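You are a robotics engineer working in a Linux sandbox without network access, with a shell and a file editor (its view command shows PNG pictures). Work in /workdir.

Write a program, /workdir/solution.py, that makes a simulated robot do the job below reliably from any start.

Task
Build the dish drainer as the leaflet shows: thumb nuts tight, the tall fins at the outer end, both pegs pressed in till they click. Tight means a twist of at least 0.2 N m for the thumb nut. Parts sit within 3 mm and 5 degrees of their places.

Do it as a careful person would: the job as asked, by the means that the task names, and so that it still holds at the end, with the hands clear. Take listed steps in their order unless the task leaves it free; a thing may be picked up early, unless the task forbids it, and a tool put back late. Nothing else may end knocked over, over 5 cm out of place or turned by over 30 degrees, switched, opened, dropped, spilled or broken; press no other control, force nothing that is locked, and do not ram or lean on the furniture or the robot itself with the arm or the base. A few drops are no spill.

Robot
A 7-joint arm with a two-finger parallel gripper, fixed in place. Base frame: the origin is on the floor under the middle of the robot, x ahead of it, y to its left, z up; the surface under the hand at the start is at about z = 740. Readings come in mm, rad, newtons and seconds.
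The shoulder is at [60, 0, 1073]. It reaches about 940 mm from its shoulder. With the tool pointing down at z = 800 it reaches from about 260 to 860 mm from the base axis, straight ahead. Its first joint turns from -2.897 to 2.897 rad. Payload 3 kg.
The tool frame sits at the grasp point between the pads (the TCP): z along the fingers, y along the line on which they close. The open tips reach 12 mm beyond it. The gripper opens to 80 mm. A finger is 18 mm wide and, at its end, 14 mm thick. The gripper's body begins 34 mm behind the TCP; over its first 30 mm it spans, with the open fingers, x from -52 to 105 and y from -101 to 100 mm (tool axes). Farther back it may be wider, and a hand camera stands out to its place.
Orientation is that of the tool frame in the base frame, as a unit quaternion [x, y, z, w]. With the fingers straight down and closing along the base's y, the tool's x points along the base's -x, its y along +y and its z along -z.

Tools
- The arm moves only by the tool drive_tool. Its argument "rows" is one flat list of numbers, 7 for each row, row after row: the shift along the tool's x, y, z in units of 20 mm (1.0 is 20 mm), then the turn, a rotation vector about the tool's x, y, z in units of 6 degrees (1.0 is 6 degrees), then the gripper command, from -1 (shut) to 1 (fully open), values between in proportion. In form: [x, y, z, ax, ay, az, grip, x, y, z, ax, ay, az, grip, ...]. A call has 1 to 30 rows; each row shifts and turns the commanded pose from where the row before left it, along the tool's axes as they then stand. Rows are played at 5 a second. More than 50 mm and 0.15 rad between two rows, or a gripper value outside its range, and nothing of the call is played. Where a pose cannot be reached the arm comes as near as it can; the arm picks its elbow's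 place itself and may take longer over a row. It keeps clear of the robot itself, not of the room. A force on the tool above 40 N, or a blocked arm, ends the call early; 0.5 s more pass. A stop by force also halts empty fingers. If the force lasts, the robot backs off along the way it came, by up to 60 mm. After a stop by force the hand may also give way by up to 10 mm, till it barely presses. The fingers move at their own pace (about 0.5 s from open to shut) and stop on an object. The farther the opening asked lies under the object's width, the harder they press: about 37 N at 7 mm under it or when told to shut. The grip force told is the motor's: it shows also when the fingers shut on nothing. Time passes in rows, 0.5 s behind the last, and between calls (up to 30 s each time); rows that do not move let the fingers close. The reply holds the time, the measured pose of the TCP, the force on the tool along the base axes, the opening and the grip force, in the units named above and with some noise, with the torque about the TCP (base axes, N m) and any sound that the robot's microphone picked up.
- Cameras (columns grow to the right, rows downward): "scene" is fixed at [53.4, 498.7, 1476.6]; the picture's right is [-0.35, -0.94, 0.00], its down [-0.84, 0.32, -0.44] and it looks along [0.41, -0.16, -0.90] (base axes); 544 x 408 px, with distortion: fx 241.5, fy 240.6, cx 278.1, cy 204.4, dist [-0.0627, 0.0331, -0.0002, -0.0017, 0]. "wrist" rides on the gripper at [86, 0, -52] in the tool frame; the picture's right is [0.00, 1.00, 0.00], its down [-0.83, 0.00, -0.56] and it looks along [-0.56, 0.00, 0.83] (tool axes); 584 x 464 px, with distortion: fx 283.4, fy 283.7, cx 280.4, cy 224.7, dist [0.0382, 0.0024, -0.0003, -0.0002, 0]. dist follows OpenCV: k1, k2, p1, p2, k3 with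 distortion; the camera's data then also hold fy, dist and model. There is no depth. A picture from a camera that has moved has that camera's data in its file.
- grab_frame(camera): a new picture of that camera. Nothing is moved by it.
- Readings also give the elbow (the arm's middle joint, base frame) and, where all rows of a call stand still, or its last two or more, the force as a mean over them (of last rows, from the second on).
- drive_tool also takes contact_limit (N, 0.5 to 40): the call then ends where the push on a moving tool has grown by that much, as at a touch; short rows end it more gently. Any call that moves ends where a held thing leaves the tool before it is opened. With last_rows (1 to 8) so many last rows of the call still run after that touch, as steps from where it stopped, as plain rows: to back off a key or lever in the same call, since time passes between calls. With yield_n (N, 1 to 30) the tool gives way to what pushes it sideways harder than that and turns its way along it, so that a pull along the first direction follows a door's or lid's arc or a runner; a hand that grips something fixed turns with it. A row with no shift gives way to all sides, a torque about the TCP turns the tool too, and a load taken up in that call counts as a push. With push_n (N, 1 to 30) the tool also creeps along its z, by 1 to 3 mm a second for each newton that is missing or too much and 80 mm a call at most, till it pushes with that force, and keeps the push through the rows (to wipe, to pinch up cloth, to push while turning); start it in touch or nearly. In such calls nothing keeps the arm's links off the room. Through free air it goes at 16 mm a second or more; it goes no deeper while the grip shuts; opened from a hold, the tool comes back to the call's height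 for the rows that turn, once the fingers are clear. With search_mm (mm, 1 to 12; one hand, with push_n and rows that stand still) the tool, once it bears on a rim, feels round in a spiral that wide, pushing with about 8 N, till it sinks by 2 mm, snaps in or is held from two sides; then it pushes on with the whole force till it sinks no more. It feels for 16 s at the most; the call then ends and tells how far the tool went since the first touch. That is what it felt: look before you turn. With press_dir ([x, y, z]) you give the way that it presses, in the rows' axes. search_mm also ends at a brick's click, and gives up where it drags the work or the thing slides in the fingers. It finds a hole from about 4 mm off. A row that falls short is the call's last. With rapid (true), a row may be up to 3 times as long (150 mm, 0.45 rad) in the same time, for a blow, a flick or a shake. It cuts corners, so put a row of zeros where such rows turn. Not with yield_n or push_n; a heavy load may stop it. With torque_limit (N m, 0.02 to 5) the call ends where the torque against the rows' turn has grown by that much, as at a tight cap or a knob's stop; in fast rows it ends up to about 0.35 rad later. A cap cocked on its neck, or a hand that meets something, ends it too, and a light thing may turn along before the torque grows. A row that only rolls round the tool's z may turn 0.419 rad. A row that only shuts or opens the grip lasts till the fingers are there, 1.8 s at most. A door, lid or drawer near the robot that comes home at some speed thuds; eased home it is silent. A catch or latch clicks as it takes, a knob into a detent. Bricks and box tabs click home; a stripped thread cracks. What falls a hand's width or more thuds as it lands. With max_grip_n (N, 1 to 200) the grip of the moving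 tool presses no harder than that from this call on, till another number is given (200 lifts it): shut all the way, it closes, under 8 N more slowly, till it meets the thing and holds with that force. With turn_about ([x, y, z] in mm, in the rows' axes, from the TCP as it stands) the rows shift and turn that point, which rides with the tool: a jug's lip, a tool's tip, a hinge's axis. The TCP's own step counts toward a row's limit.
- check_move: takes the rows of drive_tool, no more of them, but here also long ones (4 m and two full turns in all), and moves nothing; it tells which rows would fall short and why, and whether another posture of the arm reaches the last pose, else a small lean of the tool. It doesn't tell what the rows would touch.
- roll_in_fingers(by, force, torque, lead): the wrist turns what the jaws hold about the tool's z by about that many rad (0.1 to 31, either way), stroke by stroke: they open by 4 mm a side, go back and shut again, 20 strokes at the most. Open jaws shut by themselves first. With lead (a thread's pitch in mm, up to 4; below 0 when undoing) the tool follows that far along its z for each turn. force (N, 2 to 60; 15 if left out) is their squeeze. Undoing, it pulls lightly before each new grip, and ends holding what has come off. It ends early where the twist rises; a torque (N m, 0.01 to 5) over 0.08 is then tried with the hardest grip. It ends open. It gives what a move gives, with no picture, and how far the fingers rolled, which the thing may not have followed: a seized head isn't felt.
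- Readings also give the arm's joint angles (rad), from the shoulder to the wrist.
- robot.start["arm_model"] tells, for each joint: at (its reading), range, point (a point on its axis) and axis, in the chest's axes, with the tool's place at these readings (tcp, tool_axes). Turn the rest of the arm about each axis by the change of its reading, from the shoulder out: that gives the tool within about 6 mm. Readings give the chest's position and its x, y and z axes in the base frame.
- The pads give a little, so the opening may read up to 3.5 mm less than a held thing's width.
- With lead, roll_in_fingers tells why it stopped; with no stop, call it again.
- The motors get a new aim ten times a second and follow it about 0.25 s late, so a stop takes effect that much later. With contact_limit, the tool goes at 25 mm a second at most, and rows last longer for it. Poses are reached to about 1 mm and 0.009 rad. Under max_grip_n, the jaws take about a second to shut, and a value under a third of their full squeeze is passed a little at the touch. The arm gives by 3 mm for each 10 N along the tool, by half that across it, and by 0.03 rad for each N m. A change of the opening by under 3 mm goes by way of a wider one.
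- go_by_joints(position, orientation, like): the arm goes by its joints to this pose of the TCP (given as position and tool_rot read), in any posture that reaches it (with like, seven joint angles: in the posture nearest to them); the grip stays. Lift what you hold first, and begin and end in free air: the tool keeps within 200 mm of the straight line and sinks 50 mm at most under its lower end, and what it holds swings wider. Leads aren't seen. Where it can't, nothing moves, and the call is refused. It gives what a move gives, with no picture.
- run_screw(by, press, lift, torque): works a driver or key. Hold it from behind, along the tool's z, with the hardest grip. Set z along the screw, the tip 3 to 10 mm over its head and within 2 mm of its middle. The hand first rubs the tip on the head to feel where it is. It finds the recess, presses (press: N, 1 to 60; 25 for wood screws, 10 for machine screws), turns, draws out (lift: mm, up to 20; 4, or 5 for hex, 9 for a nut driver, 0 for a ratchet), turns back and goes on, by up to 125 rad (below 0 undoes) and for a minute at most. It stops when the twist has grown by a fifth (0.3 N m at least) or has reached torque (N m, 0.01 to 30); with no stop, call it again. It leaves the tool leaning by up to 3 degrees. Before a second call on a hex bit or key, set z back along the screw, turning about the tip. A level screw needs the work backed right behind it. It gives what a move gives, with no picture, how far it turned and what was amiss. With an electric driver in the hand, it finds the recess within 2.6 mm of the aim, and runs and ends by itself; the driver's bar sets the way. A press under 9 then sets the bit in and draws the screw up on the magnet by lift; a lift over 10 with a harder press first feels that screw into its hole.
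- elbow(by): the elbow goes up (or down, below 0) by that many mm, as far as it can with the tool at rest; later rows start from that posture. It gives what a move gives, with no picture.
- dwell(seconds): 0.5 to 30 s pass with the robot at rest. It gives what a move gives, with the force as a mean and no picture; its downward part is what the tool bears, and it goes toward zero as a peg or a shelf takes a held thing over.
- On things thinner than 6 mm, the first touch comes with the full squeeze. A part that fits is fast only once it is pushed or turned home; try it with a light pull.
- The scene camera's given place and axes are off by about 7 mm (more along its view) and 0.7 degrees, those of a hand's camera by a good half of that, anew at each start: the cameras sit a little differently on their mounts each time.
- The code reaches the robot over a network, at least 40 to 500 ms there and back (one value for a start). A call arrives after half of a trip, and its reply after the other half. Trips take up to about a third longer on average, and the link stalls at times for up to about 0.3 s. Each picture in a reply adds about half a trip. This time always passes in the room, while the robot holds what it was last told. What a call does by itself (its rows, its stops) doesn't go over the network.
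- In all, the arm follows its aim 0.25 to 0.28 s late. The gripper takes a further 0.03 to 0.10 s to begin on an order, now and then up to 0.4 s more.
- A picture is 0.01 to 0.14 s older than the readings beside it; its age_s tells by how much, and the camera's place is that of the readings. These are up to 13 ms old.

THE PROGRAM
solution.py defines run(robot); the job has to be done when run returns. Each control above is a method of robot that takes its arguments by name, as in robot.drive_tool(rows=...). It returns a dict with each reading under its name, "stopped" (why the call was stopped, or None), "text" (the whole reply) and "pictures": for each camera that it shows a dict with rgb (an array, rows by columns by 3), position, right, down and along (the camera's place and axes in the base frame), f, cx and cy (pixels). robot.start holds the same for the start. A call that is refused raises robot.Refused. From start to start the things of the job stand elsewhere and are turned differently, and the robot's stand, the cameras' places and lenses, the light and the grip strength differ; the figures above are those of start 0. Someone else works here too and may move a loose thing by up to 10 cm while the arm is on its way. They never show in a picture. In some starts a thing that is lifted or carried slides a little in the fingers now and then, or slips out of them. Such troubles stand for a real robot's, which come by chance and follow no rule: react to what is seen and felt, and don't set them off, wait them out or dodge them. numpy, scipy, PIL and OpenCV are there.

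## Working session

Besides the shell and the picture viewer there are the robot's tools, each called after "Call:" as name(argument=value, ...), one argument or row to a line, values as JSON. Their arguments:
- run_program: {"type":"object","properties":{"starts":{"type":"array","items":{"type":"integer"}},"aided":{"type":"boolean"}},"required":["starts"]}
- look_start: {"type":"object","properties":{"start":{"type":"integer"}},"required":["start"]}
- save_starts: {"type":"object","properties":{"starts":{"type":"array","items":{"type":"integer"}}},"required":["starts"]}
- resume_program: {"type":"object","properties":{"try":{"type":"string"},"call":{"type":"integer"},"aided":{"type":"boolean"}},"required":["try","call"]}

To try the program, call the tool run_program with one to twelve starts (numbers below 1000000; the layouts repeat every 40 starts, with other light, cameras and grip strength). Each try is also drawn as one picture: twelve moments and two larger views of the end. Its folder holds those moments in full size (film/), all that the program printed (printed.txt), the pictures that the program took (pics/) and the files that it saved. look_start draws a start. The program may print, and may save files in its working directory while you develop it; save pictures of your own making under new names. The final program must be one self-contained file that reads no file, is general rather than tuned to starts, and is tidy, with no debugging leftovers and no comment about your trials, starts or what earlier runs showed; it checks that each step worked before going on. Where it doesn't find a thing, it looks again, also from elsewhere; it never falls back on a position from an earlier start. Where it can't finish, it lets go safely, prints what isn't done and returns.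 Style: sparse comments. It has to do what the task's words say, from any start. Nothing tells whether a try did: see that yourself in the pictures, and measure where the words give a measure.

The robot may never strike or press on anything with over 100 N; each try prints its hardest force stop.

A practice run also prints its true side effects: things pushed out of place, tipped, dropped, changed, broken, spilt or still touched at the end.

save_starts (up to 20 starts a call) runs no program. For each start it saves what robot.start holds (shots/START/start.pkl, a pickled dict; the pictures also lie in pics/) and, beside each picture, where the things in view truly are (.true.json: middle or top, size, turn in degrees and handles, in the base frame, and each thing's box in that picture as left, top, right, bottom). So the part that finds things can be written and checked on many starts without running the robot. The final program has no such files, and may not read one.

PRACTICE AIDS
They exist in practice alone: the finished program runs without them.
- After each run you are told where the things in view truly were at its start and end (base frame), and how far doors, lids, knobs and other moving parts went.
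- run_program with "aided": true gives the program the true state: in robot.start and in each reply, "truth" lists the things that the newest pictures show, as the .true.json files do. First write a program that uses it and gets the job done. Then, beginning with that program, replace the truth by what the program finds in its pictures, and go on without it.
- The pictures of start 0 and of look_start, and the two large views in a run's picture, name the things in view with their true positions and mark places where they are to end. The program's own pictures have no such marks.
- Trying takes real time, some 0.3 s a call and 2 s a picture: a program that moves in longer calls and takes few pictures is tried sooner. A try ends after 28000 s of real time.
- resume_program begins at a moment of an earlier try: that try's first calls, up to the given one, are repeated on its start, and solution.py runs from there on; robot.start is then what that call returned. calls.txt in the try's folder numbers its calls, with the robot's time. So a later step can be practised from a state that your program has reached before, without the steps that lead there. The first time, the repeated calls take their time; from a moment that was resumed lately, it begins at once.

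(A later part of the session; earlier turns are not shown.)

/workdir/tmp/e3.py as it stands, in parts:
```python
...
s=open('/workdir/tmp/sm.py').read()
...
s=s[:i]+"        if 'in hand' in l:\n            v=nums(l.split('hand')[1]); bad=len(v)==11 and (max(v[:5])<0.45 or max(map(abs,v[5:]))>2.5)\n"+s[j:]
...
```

Call:
run_program(
  starts=[240,241,242,243,244,245,246,247,248,249,268,275],
)

```text
start 240: the program ran to its end; ended at 1486 s after 995 calls; force stops 0; side effects: none; picture: runs/044_start240/film.png
truly, at the start (base frame, mm): drainer slab middle [415.0, 458.0, 765.0], turned 143.0 degrees; notched rail middle [291.0, 363.0, 751.0], turned 136.0 degrees; notched rail middle [400.0, 175.0, 751.0], turned 127.0 degrees; tall plate fin middle [135.0, 809.0, 795.0], turned -56.0 degrees; tall plate fin middle [191.0, 724.0, 795.0], turned -56.0 degrees; tall plate fin middle [210.0, 695.0, 795.0], turned -56.0 degrees; short plate fin middle [154.0, 780.0, 779.0], turned -56.0 degrees; short plate fin middle [172.0, 752.0, 779.0], turned -56.0 degrees; short plate fin middle [229.0, 667.0, 779.0], turned -56.0 degrees; cutlery holder middle [776.0, 243.0, 781.0], turned -51.0 degrees; cutlery divider middle [547.0, 211.0, 809.0], turned -51.0 degrees; thumb nut middle [141.0, 447.0, 748.0], turned -35.0 degrees; thumb nut middle [10.0, 569.0, 748.0], turned 104.0 degrees; thumb nut middle [577.0, 67.0, 748.0], turned 40.0 degrees; thumb nut middle [532.0, 26.0, 748.0], turned 5.0 degrees; drying peg middle [583.0, 167.0, 808.0], turned 129.0 degrees
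truly, at the end (base frame, mm): drainer slab middle [415.0, 457.0, 765.0], turned 143.0 degrees; notched rail middle [445.0, 378.0, 768.0], turned 143.0 degrees; notched rail middle [499.0, 450.0, 768.0], turned 143.0 degrees; tall plate fin middle [483.0, 406.0, 806.0], turned -37.0 degrees; tall plate fin middle [504.0, 390.0, 806.0], turned -37.0 degrees; tall plate fin middle [526.0, 374.0, 806.0], turned -37.0 degrees; short plate fin middle [418.0, 454.0, 790.0], turned -37.0 degrees; short plate fin middle [440.0, 438.0, 790.0], turned -37.0 degrees; short plate fin middle [462.0, 422.0, 790.0], turned -37.0 degrees; cutlery holder middle [292.0, 501.0, 798.0], turned 143.0 degrees; cutlery divider middle [292.0, 501.0, 812.0], turned -37.0 degrees; thumb nut middle [529.0, 315.0, 787.0], turned -102.0 degrees; thumb nut middle [583.0, 387.0, 787.0], turned 13.0 degrees; thumb nut middle [363.0, 440.0, 787.0], turned 24.0 degrees; thumb nut middle [417.0, 512.0, 787.0], turned 5.0 degrees; drying peg middle [373.0, 542.0, 808.0], turned 173.0 degrees
The drainer is built.

start 241: the program ran to its end; ended at 1497 s after 881 calls; force stops 0; side effects: none; picture: runs/044_start241/film.png
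truly, at the start (base frame, mm): drainer slab middle [548.0, 362.0, 765.0], turned -39.0 degrees; notched rail middle [34.0, 507.0, 751.0], turned 139.0 degrees; notched rail middle [480.0, 86.0, 751.0], turned 122.0 degrees; tall plate fin middle [222.0, 628.0, 795.0], turned -34.0 degrees; tall plate fin middle [307.0, 572.0, 795.0], turned -34.0 degrees; tall plate fin middle [335.0, 553.0, 795.0], turned -34.0 degrees; short plate fin middle [250.0, 610.0, 779.0], turned -34.0 degrees; short plate fin middle [279.0, 591.0, 779.0], turned -34.0 degrees; short plate fin middle [364.0, 535.0, 779.0], turned -34.0 degrees; cutlery holder middle [800.0, 190.0, 781.0], turned -51.0 degrees; cutlery divider middle [718.0, 89.0, 809.0], turned -49.0 degrees; thumb nut middle [219.0, 330.0, 748.0], turned -85.0 degrees; thumb nut middle [150.0, 540.0, 748.0], turned -74.0 degrees; thumb nut middle [638.0, 113.0, 748.0], turned -24.0 degrees; thumb nut middle [643.0, -86.0, 748.0], turned 160.0 degrees; drying peg middle [755.0, 47.0, 808.0], turned 131.0 degrees
truly, at the end (base frame, mm): drainer slab middle [547.0, 359.0, 765.0], turned -39.0 degrees; notched rail middle [462.0, 370.0, 768.0], turned 141.0 degrees; notched rail middle [520.0, 439.0, 768.0], turned -39.0 degrees; tall plate fin middle [480.0, 412.0, 806.0], turned -40.0 degrees; tall plate fin middle [460.0, 430.0, 806.0], turned -40.0 degrees; tall plate fin middle [439.0, 446.0, 806.0], turned -40.0 degrees; short plate fin middle [522.0, 379.0, 790.0], turned -40.0 degrees; short plate fin middle [501.0, 396.0, 790.0], turned -40.0 degrees; short plate fin middle [543.0, 362.0, 790.0], turned -40.0 degrees; cutlery holder middle [668.0, 309.0, 798.0], turned -39.0 degrees; cutlery divider middle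 [668.0, 309.0, 812.0], turned -39.0 degrees; thumb nut middle [439.0, 505.0, 787.0], turned -88.0 degrees; thumb nut middle [601.0, 373.0, 787.0], turned 132.0 degrees; thumb nut middle [544.0, 304.0, 787.0], turned 31.0 degrees; thumb nut middle [383.0, 435.0, 787.0], turned -157.0 degrees; drying peg middle [587.0, 272.0, 808.0], turned 154.0 degrees
Trying again: the holder slipped out of the fingers.
The drainer is built.

start 242: the program ran to its end; ended at 1356 s after 788 calls; force stops 0; side effects: none; picture: runs/044_start242/film.png
truly, at the start (base frame, mm): drainer slab middle [398.0, 372.0, 765.0], turned -45.0 degrees; notched rail middle [110.0, 390.0, 751.0], turned 150.0 degrees; notched rail middle [308.0, 209.0, 751.0], turned 115.0 degrees; tall plate fin middle [121.0, 713.0, 795.0], turned -30.0 degrees; tall plate fin middle [209.0, 662.0, 795.0], turned -30.0 degrees; tall plate fin middle [239.0, 645.0, 795.0], turned -30.0 degrees; short plate fin middle [150.0, 696.0, 779.0], turned -30.0 degrees; short plate fin middle [180.0, 679.0, 779.0], turned -30.0 degrees; short plate fin middle [269.0, 629.0, 779.0], turned -30.0 degrees; cutlery holder middle [788.0, 148.0, 781.0], turned 105.0 degrees; cutlery divider middle [587.0, 121.0, 809.0], turned -51.0 degrees; thumb nut middle [122.0, 536.0, 748.0], turned -64.0 degrees; thumb nut middle [53.0, 542.0, 748.0], turned 82.0 degrees; thumb nut middle [499.0, 99.0, 748.0], turned 80.0 degrees; thumb nut middle [531.0, 36.0, 748.0], turned -34.0 degrees; drying peg middle [623.0, 78.0, 808.0], turned 129.0 degrees
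truly, at the end (base frame, mm): drainer slab middle [398.0, 372.0, 765.0], turned -45.0 degrees; notched rail middle [315.0, 390.0, 768.0], turned 135.0 degrees; notched rail middle [379.0, 455.0, 768.0], turned 135.0 degrees; tall plate fin middle [338.0, 431.0, 806.0], turned -44.0 degrees; tall plate fin middle [318.0, 450.0, 806.0], turned -44.0 degrees; tall plate fin middle [299.0, 469.0, 806.0], turned -44.0 degrees; short plate fin middle [395.0, 375.0, 790.0], turned -44.0 degrees; short plate fin middle [376.0, 394.0, 790.0], turned -44.0 degrees; short plate fin middle [356.0, 413.0, 790.0], turned -44.0 degrees; cutlery holder middle [513.0, 311.0, 798.0], turned 136.0 degrees; cutlery divider middle [513.0, 310.0, 812.0], turned -44.0 degrees; thumb nut middle [305.0, 528.0, 787.0], turned -77.0 degrees; thumb nut middle [241.0, 464.0, 787.0], turned 40.0 degrees; thumb nut middle [452.0, 381.0, 787.0], turned 97.0 degrees; thumb nut middle [389.0, 317.0, 787.0], turned -67.0 degrees; drying peg middle [482.0, 230.0, 808.0], turned 149.0 degrees
The drainer is built.

start 243: the program ran to its end; ended at 1406 s after 778 calls; force stops 0; side effects: none; picture: runs/044_start243/film.png
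truly, at the start (base frame, mm): drainer slab middle [538.0, -7.0, 765.0], turned -87.0 degrees; notched rail middle [363.0, 113.0, 751.0], turned 95.0 degrees; notched rail middle [358.0, -243.0, 751.0], turned -91.0 degrees; tall plate fin middle [571.0, 429.0, 795.0], turned -106.0 degrees; tall plate fin middle [543.0, 331.0, 795.0], turned -106.0 degrees; tall plate fin middle [533.0, 299.0, 795.0], turned -106.0 degrees; short plate fin middle [562.0, 397.0, 779.0], turned -106.0 degrees; short plate fin middle [552.0, 364.0, 779.0], turned -106.0 degrees; short plate fin middle [524.0, 266.0, 779.0], turned -106.0 degrees; cutlery holder middle [692.0, -392.0, 781.0], turned 170.0 degrees; cutlery divider middle [433.0, -269.0, 809.0], turned -59.0 degrees; thumb nut middle [336.0, 259.0, 748.0], turned -20.0 degrees; thumb nut middle [335.0, 352.0, 748.0], turned 175.0 degrees; thumb nut middle [316.0, -329.0, 748.0], turned 111.0 degrees; thumb nut middle [348.0, -454.0, 748.0], turned -162.0 degrees; drying peg middle [462.0, -317.0, 808.0], turned 121.0 degrees
truly, at the end (base frame, mm): drainer slab middle [535.0, -9.0, 765.0], turned -87.0 degrees; notched rail middle [487.0, 61.0, 768.0], turned 93.0 degrees; notched rail middle [576.0, 66.0, 768.0], turned 93.0 degrees; tall plate fin middle [531.0, 77.0, 806.0], turned -87.0 degrees; tall plate fin middle [530.0, 104.0, 806.0], turned -87.0 degrees; tall plate fin middle [528.0, 131.0, 806.0], turned -87.0 degrees; short plate fin middle [535.0, -4.0, 790.0], turned -87.0 degrees; short plate fin middle [534.0, 23.0, 790.0], turned -87.0 degrees; short plate fin middle [532.0, 50.0, 790.0], turned -87.0 degrees; cutlery holder middle [579.0, -132.0, 798.0], turned -87.0 degrees; cutlery divider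 middle [580.0, -133.0, 812.0], turned -87.0 degrees; thumb nut middle [492.0, -43.0, 787.0], turned -88.0 degrees; thumb nut middle [482.0, 165.0, 787.0], turned 163.0 degrees; thumb nut middle [581.0, -39.0, 787.0], turned -128.0 degrees; drying peg middle [497.0, -96.0, 808.0], turned 138.0 degrees; drying peg middle [501.0, -171.0, 808.0], turned 138.0 degrees
The drainer is built.

start 244: the program ran to its end; ended at 1432 s after 870 calls; force stops 0; side effects: none; picture: runs/044_start244/film.png
truly, at the start (base frame, mm): drainer slab middle [391.0, 440.0, 765.0], turned -38.0 degrees; notched rail middle [158.0, 396.0, 751.0], turned -76.0 degrees; notched rail middle [323.0, 181.0, 751.0], turned -47.0 degrees; tall plate fin middle [194.0, 836.0, 795.0], turned -79.0 degrees; tall plate fin middle [214.0, 736.0, 795.0], turned -79.0 degrees; tall plate fin middle [221.0, 703.0, 795.0], turned -79.0 degrees; short plate fin middle [200.0, 803.0, 779.0], turned -79.0 degrees; short plate fin middle [207.0, 769.0, 779.0], turned -79.0 degrees; short plate fin middle [227.0, 669.0, 779.0], turned -79.0 degrees; cutlery holder middle [801.0, 222.0, 781.0], turned -126.0 degrees; cutlery divider middle [501.0, 185.0, 809.0], turned -51.0 degrees; thumb nut middle [9.0, 521.0, 748.0], turned 143.0 degrees; thumb nut middle [99.0, 597.0, 748.0], turned -82.0 degrees; thumb nut middle [445.0, 23.0, 748.0], turned -130.0 degrees; thumb nut middle [588.0, -56.0, 748.0], turned -75.0 degrees; drying peg middle [536.0, 141.0, 808.0], turned 129.0 degrees
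truly, at the end (base frame, mm): drainer slab middle [390.0, 437.0, 765.0], turned -38.0 degrees; notched rail middle [306.0, 447.0, 768.0], turned -38.0 degrees; notched rail middle [360.0, 517.0, 768.0], turned -38.0 degrees; tall plate fin middle [323.0, 490.0, 806.0], turned -38.0 degrees; tall plate fin middle [280.0, 524.0, 806.0], turned -38.0 degrees; tall plate fin middle [301.0, 507.0, 806.0], turned -38.0 degrees; short plate fin middle [386.0, 441.0, 790.0], turned -38.0 degrees; short plate fin middle [365.0, 458.0, 790.0], turned -38.0 degrees; short plate fin middle [343.0, 474.0, 790.0], turned -38.0 degrees; cutlery holder middle [512.0, 390.0, 798.0], turned -38.0 degrees; cutlery divider middle [512.0, 391.0, 812.0], turned -38.0 degrees; thumb nut middle [279.0, 581.0, 787.0], turned 79.0 degrees; thumb nut middle [443.0, 453.0, 787.0], turned -127.0 degrees; thumb nut middle [388.0, 382.0, 787.0], turned -91.0 degrees; thumb nut middle [224.0, 510.0, 787.0], turned -15.0 degrees; drying peg middle [432.0, 352.0, 808.0], turned 158.0 degrees
Trying again: the tall fin slipped out of the fingers.
Trying again: something has been moved.
The drainer is built.

start 245: the program ran to its end; ended at 1460 s after 933 calls; force stops 0; side effects: none; picture: runs/044_start245/film.png
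truly, at the start (base frame, mm): drainer slab middle [501.0, 326.0, 765.0], turned -34.0 degrees; notched rail middle [256.0, 282.0, 751.0], turned -36.0 degrees; notched rail middle [480.0, 91.0, 751.0], turned -61.0 degrees; tall plate fin middle [235.0, 693.0, 795.0], turned -61.0 degrees; tall plate fin middle [284.0, 604.0, 795.0], turned -61.0 degrees; tall plate fin middle [301.0, 574.0, 795.0], turned -61.0 degrees; short plate fin middle [251.0, 664.0, 779.0], turned -61.0 degrees; short plate fin middle [268.0, 634.0, 779.0], turned -61.0 degrees; short plate fin middle [317.0, 544.0, 779.0], turned -61.0 degrees; cutlery holder middle [809.0, 110.0, 781.0], turned 161.0 degrees; cutlery divider middle [667.0, 76.0, 809.0], turned -46.0 degrees; thumb nut middle [130.0, 414.0, 748.0], turned 58.0 degrees; thumb nut middle [175.0, 530.0, 748.0], turned 7.0 degrees; thumb nut middle [554.0, -73.0, 748.0], turned 10.0 degrees; thumb nut middle [791.0, -65.0, 748.0], turned 34.0 degrees; drying peg middle [706.0, 36.0, 808.0], turned 134.0 degrees
truly, at the end (base frame, mm): drainer slab middle [499.0, 325.0, 765.0], turned -34.0 degrees; notched rail middle [413.0, 328.0, 768.0], turned -34.0 degrees; notched rail middle [464.0, 403.0, 768.0], turned -34.0 degrees; tall plate fin middle [428.0, 373.0, 806.0], turned -34.0 degrees; tall plate fin middle [406.0, 388.0, 806.0], turned -34.0 degrees; tall plate fin middle [383.0, 404.0, 806.0], turned -34.0 degrees; short plate fin middle [494.0, 328.0, 790.0], turned -34.0 degrees; short plate fin middle [472.0, 343.0, 790.0], turned -34.0 degrees; short plate fin middle [450.0, 358.0, 790.0], turned -34.0 degrees; cutlery holder middle [624.0, 287.0, 798.0], turned 146.0 degrees; cutlery divider middle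 [624.0, 288.0, 812.0], turned -34.0 degrees; thumb nut middle [551.0, 344.0, 787.0], turned -13.0 degrees; thumb nut middle [328.0, 387.0, 787.0], turned 36.0 degrees; thumb nut middle [500.0, 270.0, 787.0], turned -53.0 degrees; drying peg middle [546.0, 243.0, 808.0], turned 145.0 degrees; drying peg middle [608.0, 201.0, 808.0], turned 161.0 degrees
Trying again: the nut slipped out of the fingers.
Trying again: the holder did not go in.
The drainer is built.

start 246: the program ran to its end; ended at 1363 s after 819 calls; force stops 0; side effects: none; picture: runs/044_start246/film.png
truly, at the start (base frame, mm): drainer slab middle [461.0, 425.0, 765.0], turned -48.0 degrees; notched rail middle [229.0, 425.0, 751.0], turned -26.0 degrees; notched rail middle [382.0, 240.0, 751.0], turned 106.0 degrees; tall plate fin middle [203.0, 777.0, 795.0], turned -55.0 degrees; tall plate fin middle [261.0, 693.0, 795.0], turned -55.0 degrees; tall plate fin middle [280.0, 665.0, 795.0], turned -55.0 degrees; short plate fin middle [222.0, 749.0, 779.0], turned -55.0 degrees; short plate fin middle [242.0, 721.0, 779.0], turned -55.0 degrees; short plate fin middle [299.0, 637.0, 779.0], turned -55.0 degrees; cutlery holder middle [714.0, 172.0, 781.0], turned 70.0 degrees; cutlery divider middle [582.0, 133.0, 809.0], turned -40.0 degrees; thumb nut middle [109.0, 530.0, 748.0], turned -44.0 degrees; thumb nut middle [67.0, 628.0, 748.0], turned -169.0 degrees; thumb nut middle [579.0, 30.0, 748.0], turned 21.0 degrees; thumb nut middle [669.0, -48.0, 748.0], turned 87.0 degrees; drying peg middle [625.0, 97.0, 808.0], turned 140.0 degrees
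truly, at the end (base frame, mm): drainer slab middle [460.0, 423.0, 765.0], turned -48.0 degrees; notched rail middle [445.0, 507.0, 768.0], turned -48.0 degrees; notched rail middle [378.0, 448.0, 768.0], turned 132.0 degrees; tall plate fin middle [403.0, 487.0, 806.0], turned -48.0 degrees; tall plate fin middle [385.0, 507.0, 806.0], turned -48.0 degrees; tall plate fin middle [367.0, 527.0, 806.0], turned -48.0 degrees; short plate fin middle [438.0, 447.0, 790.0], turned -48.0 degrees; short plate fin middle [420.0, 468.0, 790.0], turned -48.0 degrees; short plate fin middle [456.0, 427.0, 790.0], turned -48.0 degrees; cutlery holder middle [572.0, 355.0, 798.0], turned 132.0 degrees; cutlery divider middle [572.0, 356.0, 812.0], turned -48.0 degrees; thumb nut middle [309.0, 524.0, 787.0], turned -90.0 degrees; thumb nut middle [515.0, 429.0, 787.0], turned -25.0 degrees; thumb nut middle [448.0, 369.0, 787.0], turned 72.0 degrees; drying peg middle [485.0, 332.0, 808.0], turned 162.0 degrees; drying peg middle [536.0, 276.0, 808.0], turned 177.0 degrees
The drainer is built.

start 247: the program ran to its end; ended at 1630 s after 836 calls; force stops 0; side effects: none; picture: runs/044_start247/film.png
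truly, at the start (base frame, mm): drainer slab middle [370.0, 385.0, 765.0], turned 136.0 degrees; notched rail middle [161.0, 314.0, 751.0], turned -47.0 degrees; notched rail middle [367.0, 181.0, 751.0], turned -49.0 degrees; tall plate fin middle [136.0, 817.0, 795.0], turned -62.0 degrees; tall plate fin middle [183.0, 727.0, 795.0], turned -62.0 degrees; tall plate fin middle [199.0, 696.0, 795.0], turned -62.0 degrees; short plate fin middle [152.0, 787.0, 779.0], turned -62.0 degrees; short plate fin middle [167.0, 757.0, 779.0], turned -62.0 degrees; short plate fin middle [215.0, 666.0, 779.0], turned -62.0 degrees; cutlery holder middle [746.0, 245.0, 781.0], turned -164.0 degrees; cutlery divider middle [618.0, 213.0, 809.0], turned -54.0 degrees; thumb nut middle [150.0, 511.0, 748.0], turned -164.0 degrees; thumb nut middle [57.0, 553.0, 748.0], turned 150.0 degrees; thumb nut middle [553.0, 83.0, 748.0], turned -124.0 degrees; thumb nut middle [551.0, 0.0, 748.0], turned -52.0 degrees; drying peg middle [651.0, 168.0, 808.0], turned 126.0 degrees
truly, at the end (base frame, mm): drainer slab middle [368.0, 384.0, 765.0], turned 136.0 degrees; notched rail middle [450.0, 366.0, 768.0], turned -44.0 degrees; notched rail middle [387.0, 302.0, 768.0], turned -44.0 degrees; tall plate fin middle [428.0, 325.0, 806.0], turned -44.0 degrees; tall plate fin middle [447.0, 306.0, 806.0], turned -44.0 degrees; tall plate fin middle [466.0, 287.0, 806.0], turned -44.0 degrees; short plate fin middle [371.0, 381.0, 790.0], turned -44.0 degrees; short plate fin middle [390.0, 362.0, 790.0], turned -44.0 degrees; short plate fin middle [409.0, 343.0, 790.0], turned -44.0 degrees; cutlery holder middle [252.0, 444.0, 798.0], turned -44.0 degrees; cutlery divider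 middle [252.0, 444.0, 812.0], turned -44.0 degrees; thumb nut middle [463.0, 229.0, 787.0], turned 111.0 degrees; thumb nut middle [313.0, 374.0, 787.0], turned 96.0 degrees; thumb nut middle [525.0, 294.0, 787.0], turned -86.0 degrees; thumb nut middle [376.0, 439.0, 787.0], turned 78.0 degrees; drying peg middle [336.0, 474.0, 808.0], turned 170.0 degrees
Trying again: the nut slipped out of the fingers.
The drainer is built.

start 248: the program ran to its end; ended at 1323 s after 838 calls; force stops 0; side effects: none; picture: runs/044_start248/film.png
truly, at the start (base frame, mm): drainer slab middle [591.0, 376.0, 765.0], turned -46.0 degrees; notched rail middle [378.0, 308.0, 751.0], turned 103.0 degrees; notched rail middle [571.0, 76.0, 751.0], turned 137.0 degrees; tall plate fin middle [290.0, 669.0, 795.0], turned -27.0 degrees; tall plate fin middle [381.0, 622.0, 795.0], turned -27.0 degrees; tall plate fin middle [411.0, 606.0, 795.0], turned -27.0 degrees; short plate fin middle [320.0, 653.0, 779.0], turned -27.0 degrees; short plate fin middle [351.0, 638.0, 779.0], turned -27.0 degrees; short plate fin middle [441.0, 591.0, 779.0], turned -27.0 degrees; cutlery holder middle [932.0, 213.0, 781.0], turned 112.0 degrees; cutlery divider middle [634.0, 141.0, 809.0], turned -53.0 degrees; thumb nut middle [231.0, 409.0, 748.0], turned 118.0 degrees; thumb nut middle [290.0, 492.0, 748.0], turned -66.0 degrees; thumb nut middle [669.0, -34.0, 748.0], turned -158.0 degrees; thumb nut middle [751.0, -1.0, 748.0], turned -51.0 degrees; drying peg middle [667.0, 96.0, 808.0], turned 127.0 degrees
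truly, at the end (base frame, mm): drainer slab middle [590.0, 375.0, 765.0], turned -46.0 degrees; notched rail middle [506.0, 396.0, 768.0], turned 134.0 degrees; notched rail middle [572.0, 457.0, 768.0], turned -46.0 degrees; tall plate fin middle [530.0, 436.0, 806.0], turned -47.0 degrees; tall plate fin middle [512.0, 456.0, 806.0], turned -47.0 degrees; tall plate fin middle [493.0, 475.0, 806.0], turned -47.0 degrees; short plate fin middle [567.0, 397.0, 790.0], turned -47.0 degrees; short plate fin middle [548.0, 417.0, 790.0], turned -47.0 degrees; short plate fin middle [586.0, 378.0, 790.0], turned -47.0 degrees; cutlery holder middle [703.0, 311.0, 798.0], turned 134.0 degrees; cutlery divider middle [703.0, 311.0, 812.0], turned -46.0 degrees; thumb nut middle [435.0, 471.0, 787.0], turned 79.0 degrees; thumb nut middle [579.0, 320.0, 787.0], turned 177.0 degrees; thumb nut middle [644.0, 383.0, 787.0], turned -153.0 degrees; drying peg middle [670.0, 230.0, 807.0], turned 148.0 degrees; drying peg middle [618.0, 285.0, 807.0], turned 148.0 degrees
The drainer is built.

start 249: the program ran to its end; ended at 1582 s after 812 calls; force stops 0; side effects: none; picture: runs/044_start249/film.png
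truly, at the start (base frame, mm): drainer slab middle [573.0, 306.0, 765.0], turned -44.0 degrees; notched rail middle [295.0, 346.0, 751.0], turned -56.0 degrees; notched rail middle [554.0, 131.0, 751.0], turned -50.0 degrees; tall plate fin middle [249.0, 601.0, 795.0], turned -35.0 degrees; tall plate fin middle [333.0, 542.0, 795.0], turned -35.0 degrees; tall plate fin middle [361.0, 523.0, 795.0], turned -35.0 degrees; short plate fin middle [277.0, 581.0, 779.0], turned -35.0 degrees; short plate fin middle [305.0, 562.0, 779.0], turned -35.0 degrees; short plate fin middle [389.0, 503.0, 779.0], turned -35.0 degrees; cutlery holder middle [886.0, 258.0, 781.0], turned 70.0 degrees; cutlery divider middle [771.0, 76.0, 809.0], turned -43.0 degrees; thumb nut middle [146.0, 420.0, 748.0], turned 48.0 degrees; thumb nut middle [115.0, 467.0, 748.0], turned 130.0 degrees; thumb nut middle [611.0, -53.0, 748.0], turned -162.0 degrees; thumb nut middle [697.0, -28.0, 748.0], turned -144.0 degrees; drying peg middle [812.0, 38.0, 808.0], turned 137.0 degrees
truly, at the end (base frame, mm): drainer slab middle [573.0, 305.0, 765.0], turned -44.0 degrees; notched rail middle [490.0, 323.0, 768.0], turned -44.0 degrees; notched rail middle [554.0, 387.0, 768.0], turned 136.0 degrees; tall plate fin middle [512.0, 364.0, 806.0], turned -44.0 degrees; tall plate fin middle [493.0, 383.0, 806.0], turned -44.0 degrees; tall plate fin middle [473.0, 401.0, 806.0], turned -44.0 degrees; short plate fin middle [570.0, 309.0, 790.0], turned -44.0 degrees; short plate fin middle [551.0, 327.0, 790.0], turned -44.0 degrees; short plate fin middle [531.0, 346.0, 790.0], turned -44.0 degrees; cutlery holder middle [689.0, 245.0, 798.0], turned 136.0 degrees; cutlery divider middle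 [690.0, 245.0, 812.0], turned -44.0 degrees; thumb nut middle [628.0, 315.0, 787.0], turned -38.0 degrees; thumb nut middle [478.0, 459.0, 787.0], turned 59.0 degrees; thumb nut middle [415.0, 395.0, 787.0], turned -126.0 degrees; thumb nut middle [565.0, 250.0, 787.0], turned -137.0 degrees; drying peg middle [660.0, 164.0, 808.0], turned 151.0 degrees
The drainer is built.

start 268: the program ran to its end; ended at 1408 s after 819 calls; force stops 0; side effects: none; picture: runs/044_start268/film.png
truly, at the start (base frame, mm): drainer slab middle [539.0, 387.0, 765.0], turned -48.0 degrees; notched rail middle [316.0, 320.0, 751.0], turned -2.0 degrees; notched rail middle [485.0, 153.0, 751.0], turned -20.0 degrees; tall plate fin middle [197.0, 651.0, 795.0], turned -25.0 degrees; tall plate fin middle [289.0, 608.0, 795.0], turned -25.0 degrees; tall plate fin middle [320.0, 593.0, 795.0], turned -25.0 degrees; short plate fin middle [228.0, 636.0, 779.0], turned -25.0 degrees; short plate fin middle [259.0, 622.0, 779.0], turned -25.0 degrees; short plate fin middle [351.0, 579.0, 779.0], turned -25.0 degrees; cutlery holder middle [839.0, 211.0, 781.0], turned -52.0 degrees; cutlery divider middle [660.0, 81.0, 809.0], turned -23.0 degrees; thumb nut middle [152.0, 409.0, 748.0], turned -56.0 degrees; thumb nut middle [160.0, 506.0, 748.0], turned 158.0 degrees; thumb nut middle [576.0, -14.0, 748.0], turned -169.0 degrees; thumb nut middle [706.0, -114.0, 748.0], turned 6.0 degrees; drying peg middle [712.0, 59.0, 808.0], turned 157.0 degrees
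truly, at the end (base frame, mm): drainer slab middle [538.0, 385.0, 765.0], turned -48.0 degrees; notched rail middle [523.0, 469.0, 768.0], turned 132.0 degrees; notched rail middle [457.0, 408.0, 768.0], turned 132.0 degrees; tall plate fin middle [481.0, 448.0, 806.0], turned -47.0 degrees; tall plate fin middle [463.0, 468.0, 806.0], turned -47.0 degrees; tall plate fin middle [445.0, 488.0, 806.0], turned -47.0 degrees; short plate fin middle [517.0, 409.0, 790.0], turned -47.0 degrees; short plate fin middle [499.0, 429.0, 790.0], turned -47.0 degrees; short plate fin middle [535.0, 389.0, 790.0], turned -47.0 degrees; cutlery holder middle [651.0, 317.0, 798.0], turned 132.0 degrees; cutlery divider middle [651.0, 317.0, 812.0], turned -48.0 degrees; thumb nut middle [526.0, 331.0, 787.0], turned -116.0 degrees; thumb nut middle [593.0, 391.0, 787.0], turned 112.0 degrees; thumb nut middle [387.0, 485.0, 787.0], turned -121.0 degrees; thumb nut middle [454.0, 545.0, 787.0], turned 39.0 degrees; drying peg middle [615.0, 238.0, 807.0], turned 178.0 degrees
Trying again: something has been moved.
The drainer is built.

start 275: the program ran to its end; ended at 1289 s after 793 calls; force stops 0; side effects: none; picture: runs/044_start275/film.png
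truly, at the start (base frame, mm): drainer slab middle [588.0, 138.0, 765.0], turned -92.0 degrees; notched rail middle [348.0, 134.0, 751.0], turned 100.0 degrees; notched rail middle [454.0, 193.0, 751.0], turned 91.0 degrees; tall plate fin middle [579.0, 574.0, 795.0], turned -74.0 degrees; tall plate fin middle [607.0, 476.0, 795.0], turned -74.0 degrees; tall plate fin middle [616.0, 444.0, 795.0], turned -74.0 degrees; short plate fin middle [588.0, 542.0, 779.0], turned -74.0 degrees; short plate fin middle [598.0, 509.0, 779.0], turned -74.0 degrees; short plate fin middle [625.0, 411.0, 779.0], turned -74.0 degrees; cutlery holder middle [726.0, -286.0, 781.0], turned 112.0 degrees; cutlery divider middle [520.0, -157.0, 809.0], turned -102.0 degrees; thumb nut middle [378.0, 450.0, 748.0], turned 149.0 degrees; thumb nut middle [353.0, 516.0, 748.0], turned -117.0 degrees; thumb nut middle [418.0, -3.0, 748.0], turned 52.0 degrees; thumb nut middle [386.0, -255.0, 748.0], turned 137.0 degrees; drying peg middle [508.0, -212.0, 808.0], turned 78.0 degrees
truly, at the end (base frame, mm): drainer slab middle [586.0, 137.0, 765.0], turned -92.0 degrees; notched rail middle [633.0, 208.0, 768.0], turned 88.0 degrees; notched rail middle [544.0, 211.0, 768.0], turned 88.0 degrees; tall plate fin middle [588.0, 223.0, 806.0], turned -92.0 degrees; tall plate fin middle [589.0, 249.0, 806.0], turned -92.0 degrees; tall plate fin middle [590.0, 276.0, 806.0], turned -92.0 degrees; short plate fin middle [586.0, 142.0, 790.0], turned -92.0 degrees; short plate fin middle [587.0, 169.0, 790.0], turned -92.0 degrees; short plate fin middle [588.0, 196.0, 790.0], turned -92.0 degrees; cutlery holder middle [619.0, 10.0, 798.0], turned -92.0 degrees; cutlery divider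 middle [619.0, 10.0, 812.0], turned -92.0 degrees; thumb nut middle [630.0, 103.0, 787.0], turned 169.0 degrees; thumb nut middle [540.0, 106.0, 787.0], turned 37.0 degrees; drying peg middle [539.0, -22.0, 808.0], turned 103.0 degrees; drying peg middle [541.0, 53.0, 807.0], turned 119.0 degrees; peg holder middle [508.0, -212.0, 758.0], turned -102.0 degrees
The drainer is built.
```

```bash
cd /workdir; ls runs/044_start240 | head -20; ls runs/044_start240/pics | tail -4; ls runs/044_start240/film; python3 - <<'E'
import cv2,glob,numpy as np
ims=[]
for d in sorted(glob.glob('/workdir/runs/044*')):
    f=sorted(glob.glob(d+'/pics/*wrist.png'),key=lambda s:int(s.split('/')[-1].split('_')[0]))
    im=cv2.resize(cv2.imread(f[-2])[::-1,::-1],(500,397)).copy()
    cv2.putText(im,d[-3:]+' '+f[-2].split('/')[-1][:4],(5,22),0,0.7,(0,0,255),2); ims.append(im)
cv2.imwrite('/workdir/tmp/end.png',np.vstack([np.hstack(ims[i:i+4]) for i in (0,4,8)]))
E
```

```text
calls.txt
film
film.png
pics
printed.txt
solution.py
984_wrist.json
984_wrist.png
990_wrist.json
990_wrist.png
00_0s.png
01_77s.png
02_121s.png
03_190s.png
04_267s.png
05_369s.png
06_507s.png
07_694s.png
08_905s.png
09_1117s.png
10_1308s.png
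11_1486s.png
```

View /workdir/tmp/end.png

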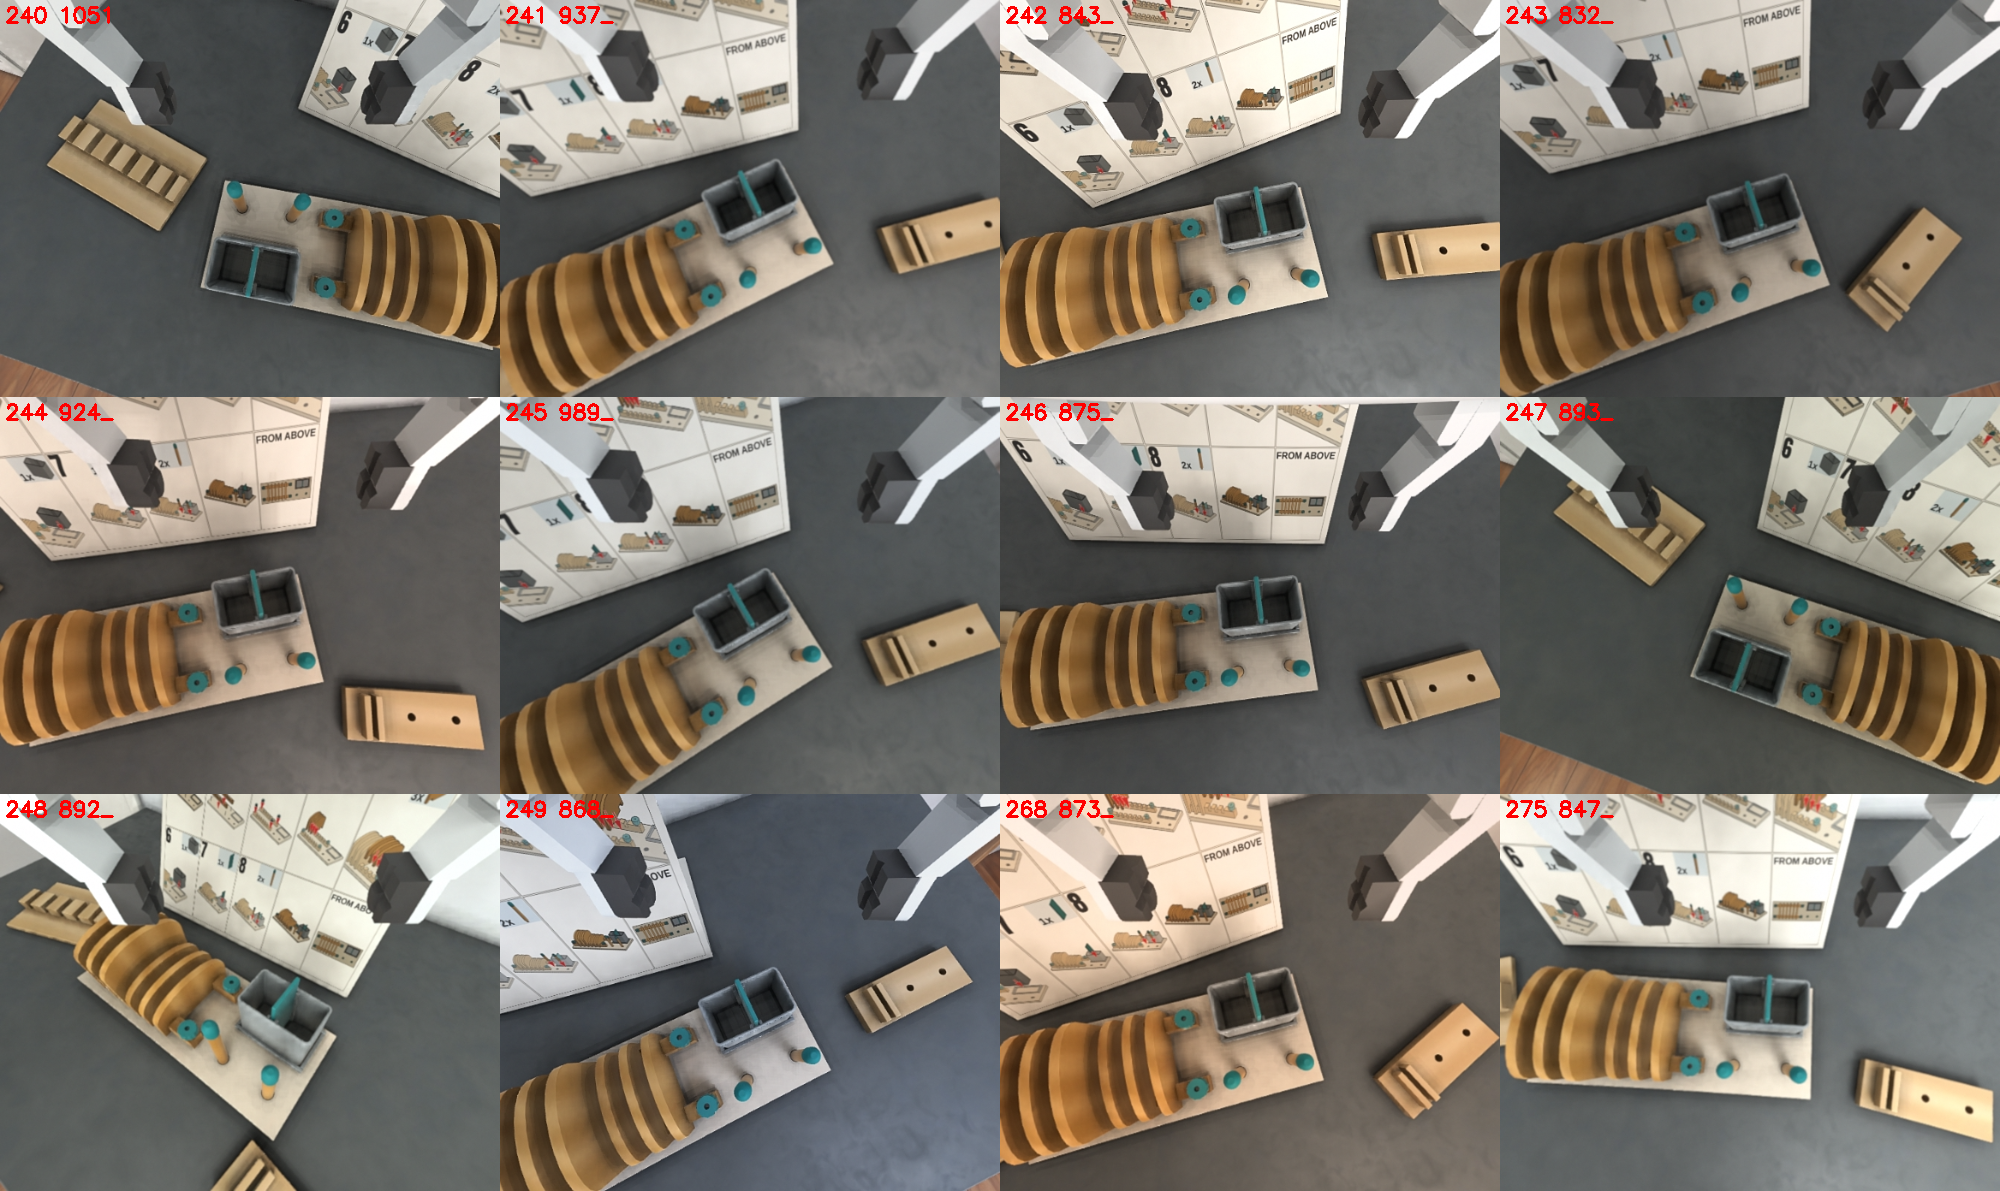

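```bash
cd /workdir; sed -n '200,204p' runs/044_start240/calls.txt | cut -c1-250; grep -c -i "snap\|click" runs/044*/calls.txt | head -3; for d in runs/044*; do echo -n "$(grep -c 'torque_limit.\{0,4\}0.24' $d/calls.txt) "; done; echo; cmp solution.py runs/044_start240/solution.py && echo same; python3 - <<'E'
import cv2,glob,numpy as np
ims=[]
for s in (243,245,246,248,275):
    d='/workdir/runs/044_start%d'%s
    f=sorted(glob.glob(d+'/pics/*wrist.png'),key=lambda s:int(s.split('/')[-1].split('_')[0]))
    a=cv2.resize(cv2.imread(f[-6])[::-1,::-1],(400,318)).copy()
    b=cv2.imread(sorted(glob.glob(d+'/film/*.png'))[-1]); b=cv2.resize(b[:320,100:500],(400,318))
    cv2.putText(a,str(s),(5,22),0,0.7,(0,0,255),2); ims.append(np.vstack([a,b]))
cv2.imwrite('/workdir/tmp/end.png',np.hstack(ims))
E
```

```text
200 351.2 s drive_tool
201 353.2 s drive_tool
202 354.0 s drive_tool
203 354.8 s drive_tool
204 356.9 s drive_tool
runs/044_start240/calls.txt:0
runs/044_start241/calls.txt:0
runs/044_start242/calls.txt:0
0 0 0 0 0 0 0 0 0 0 0 0 
same
```

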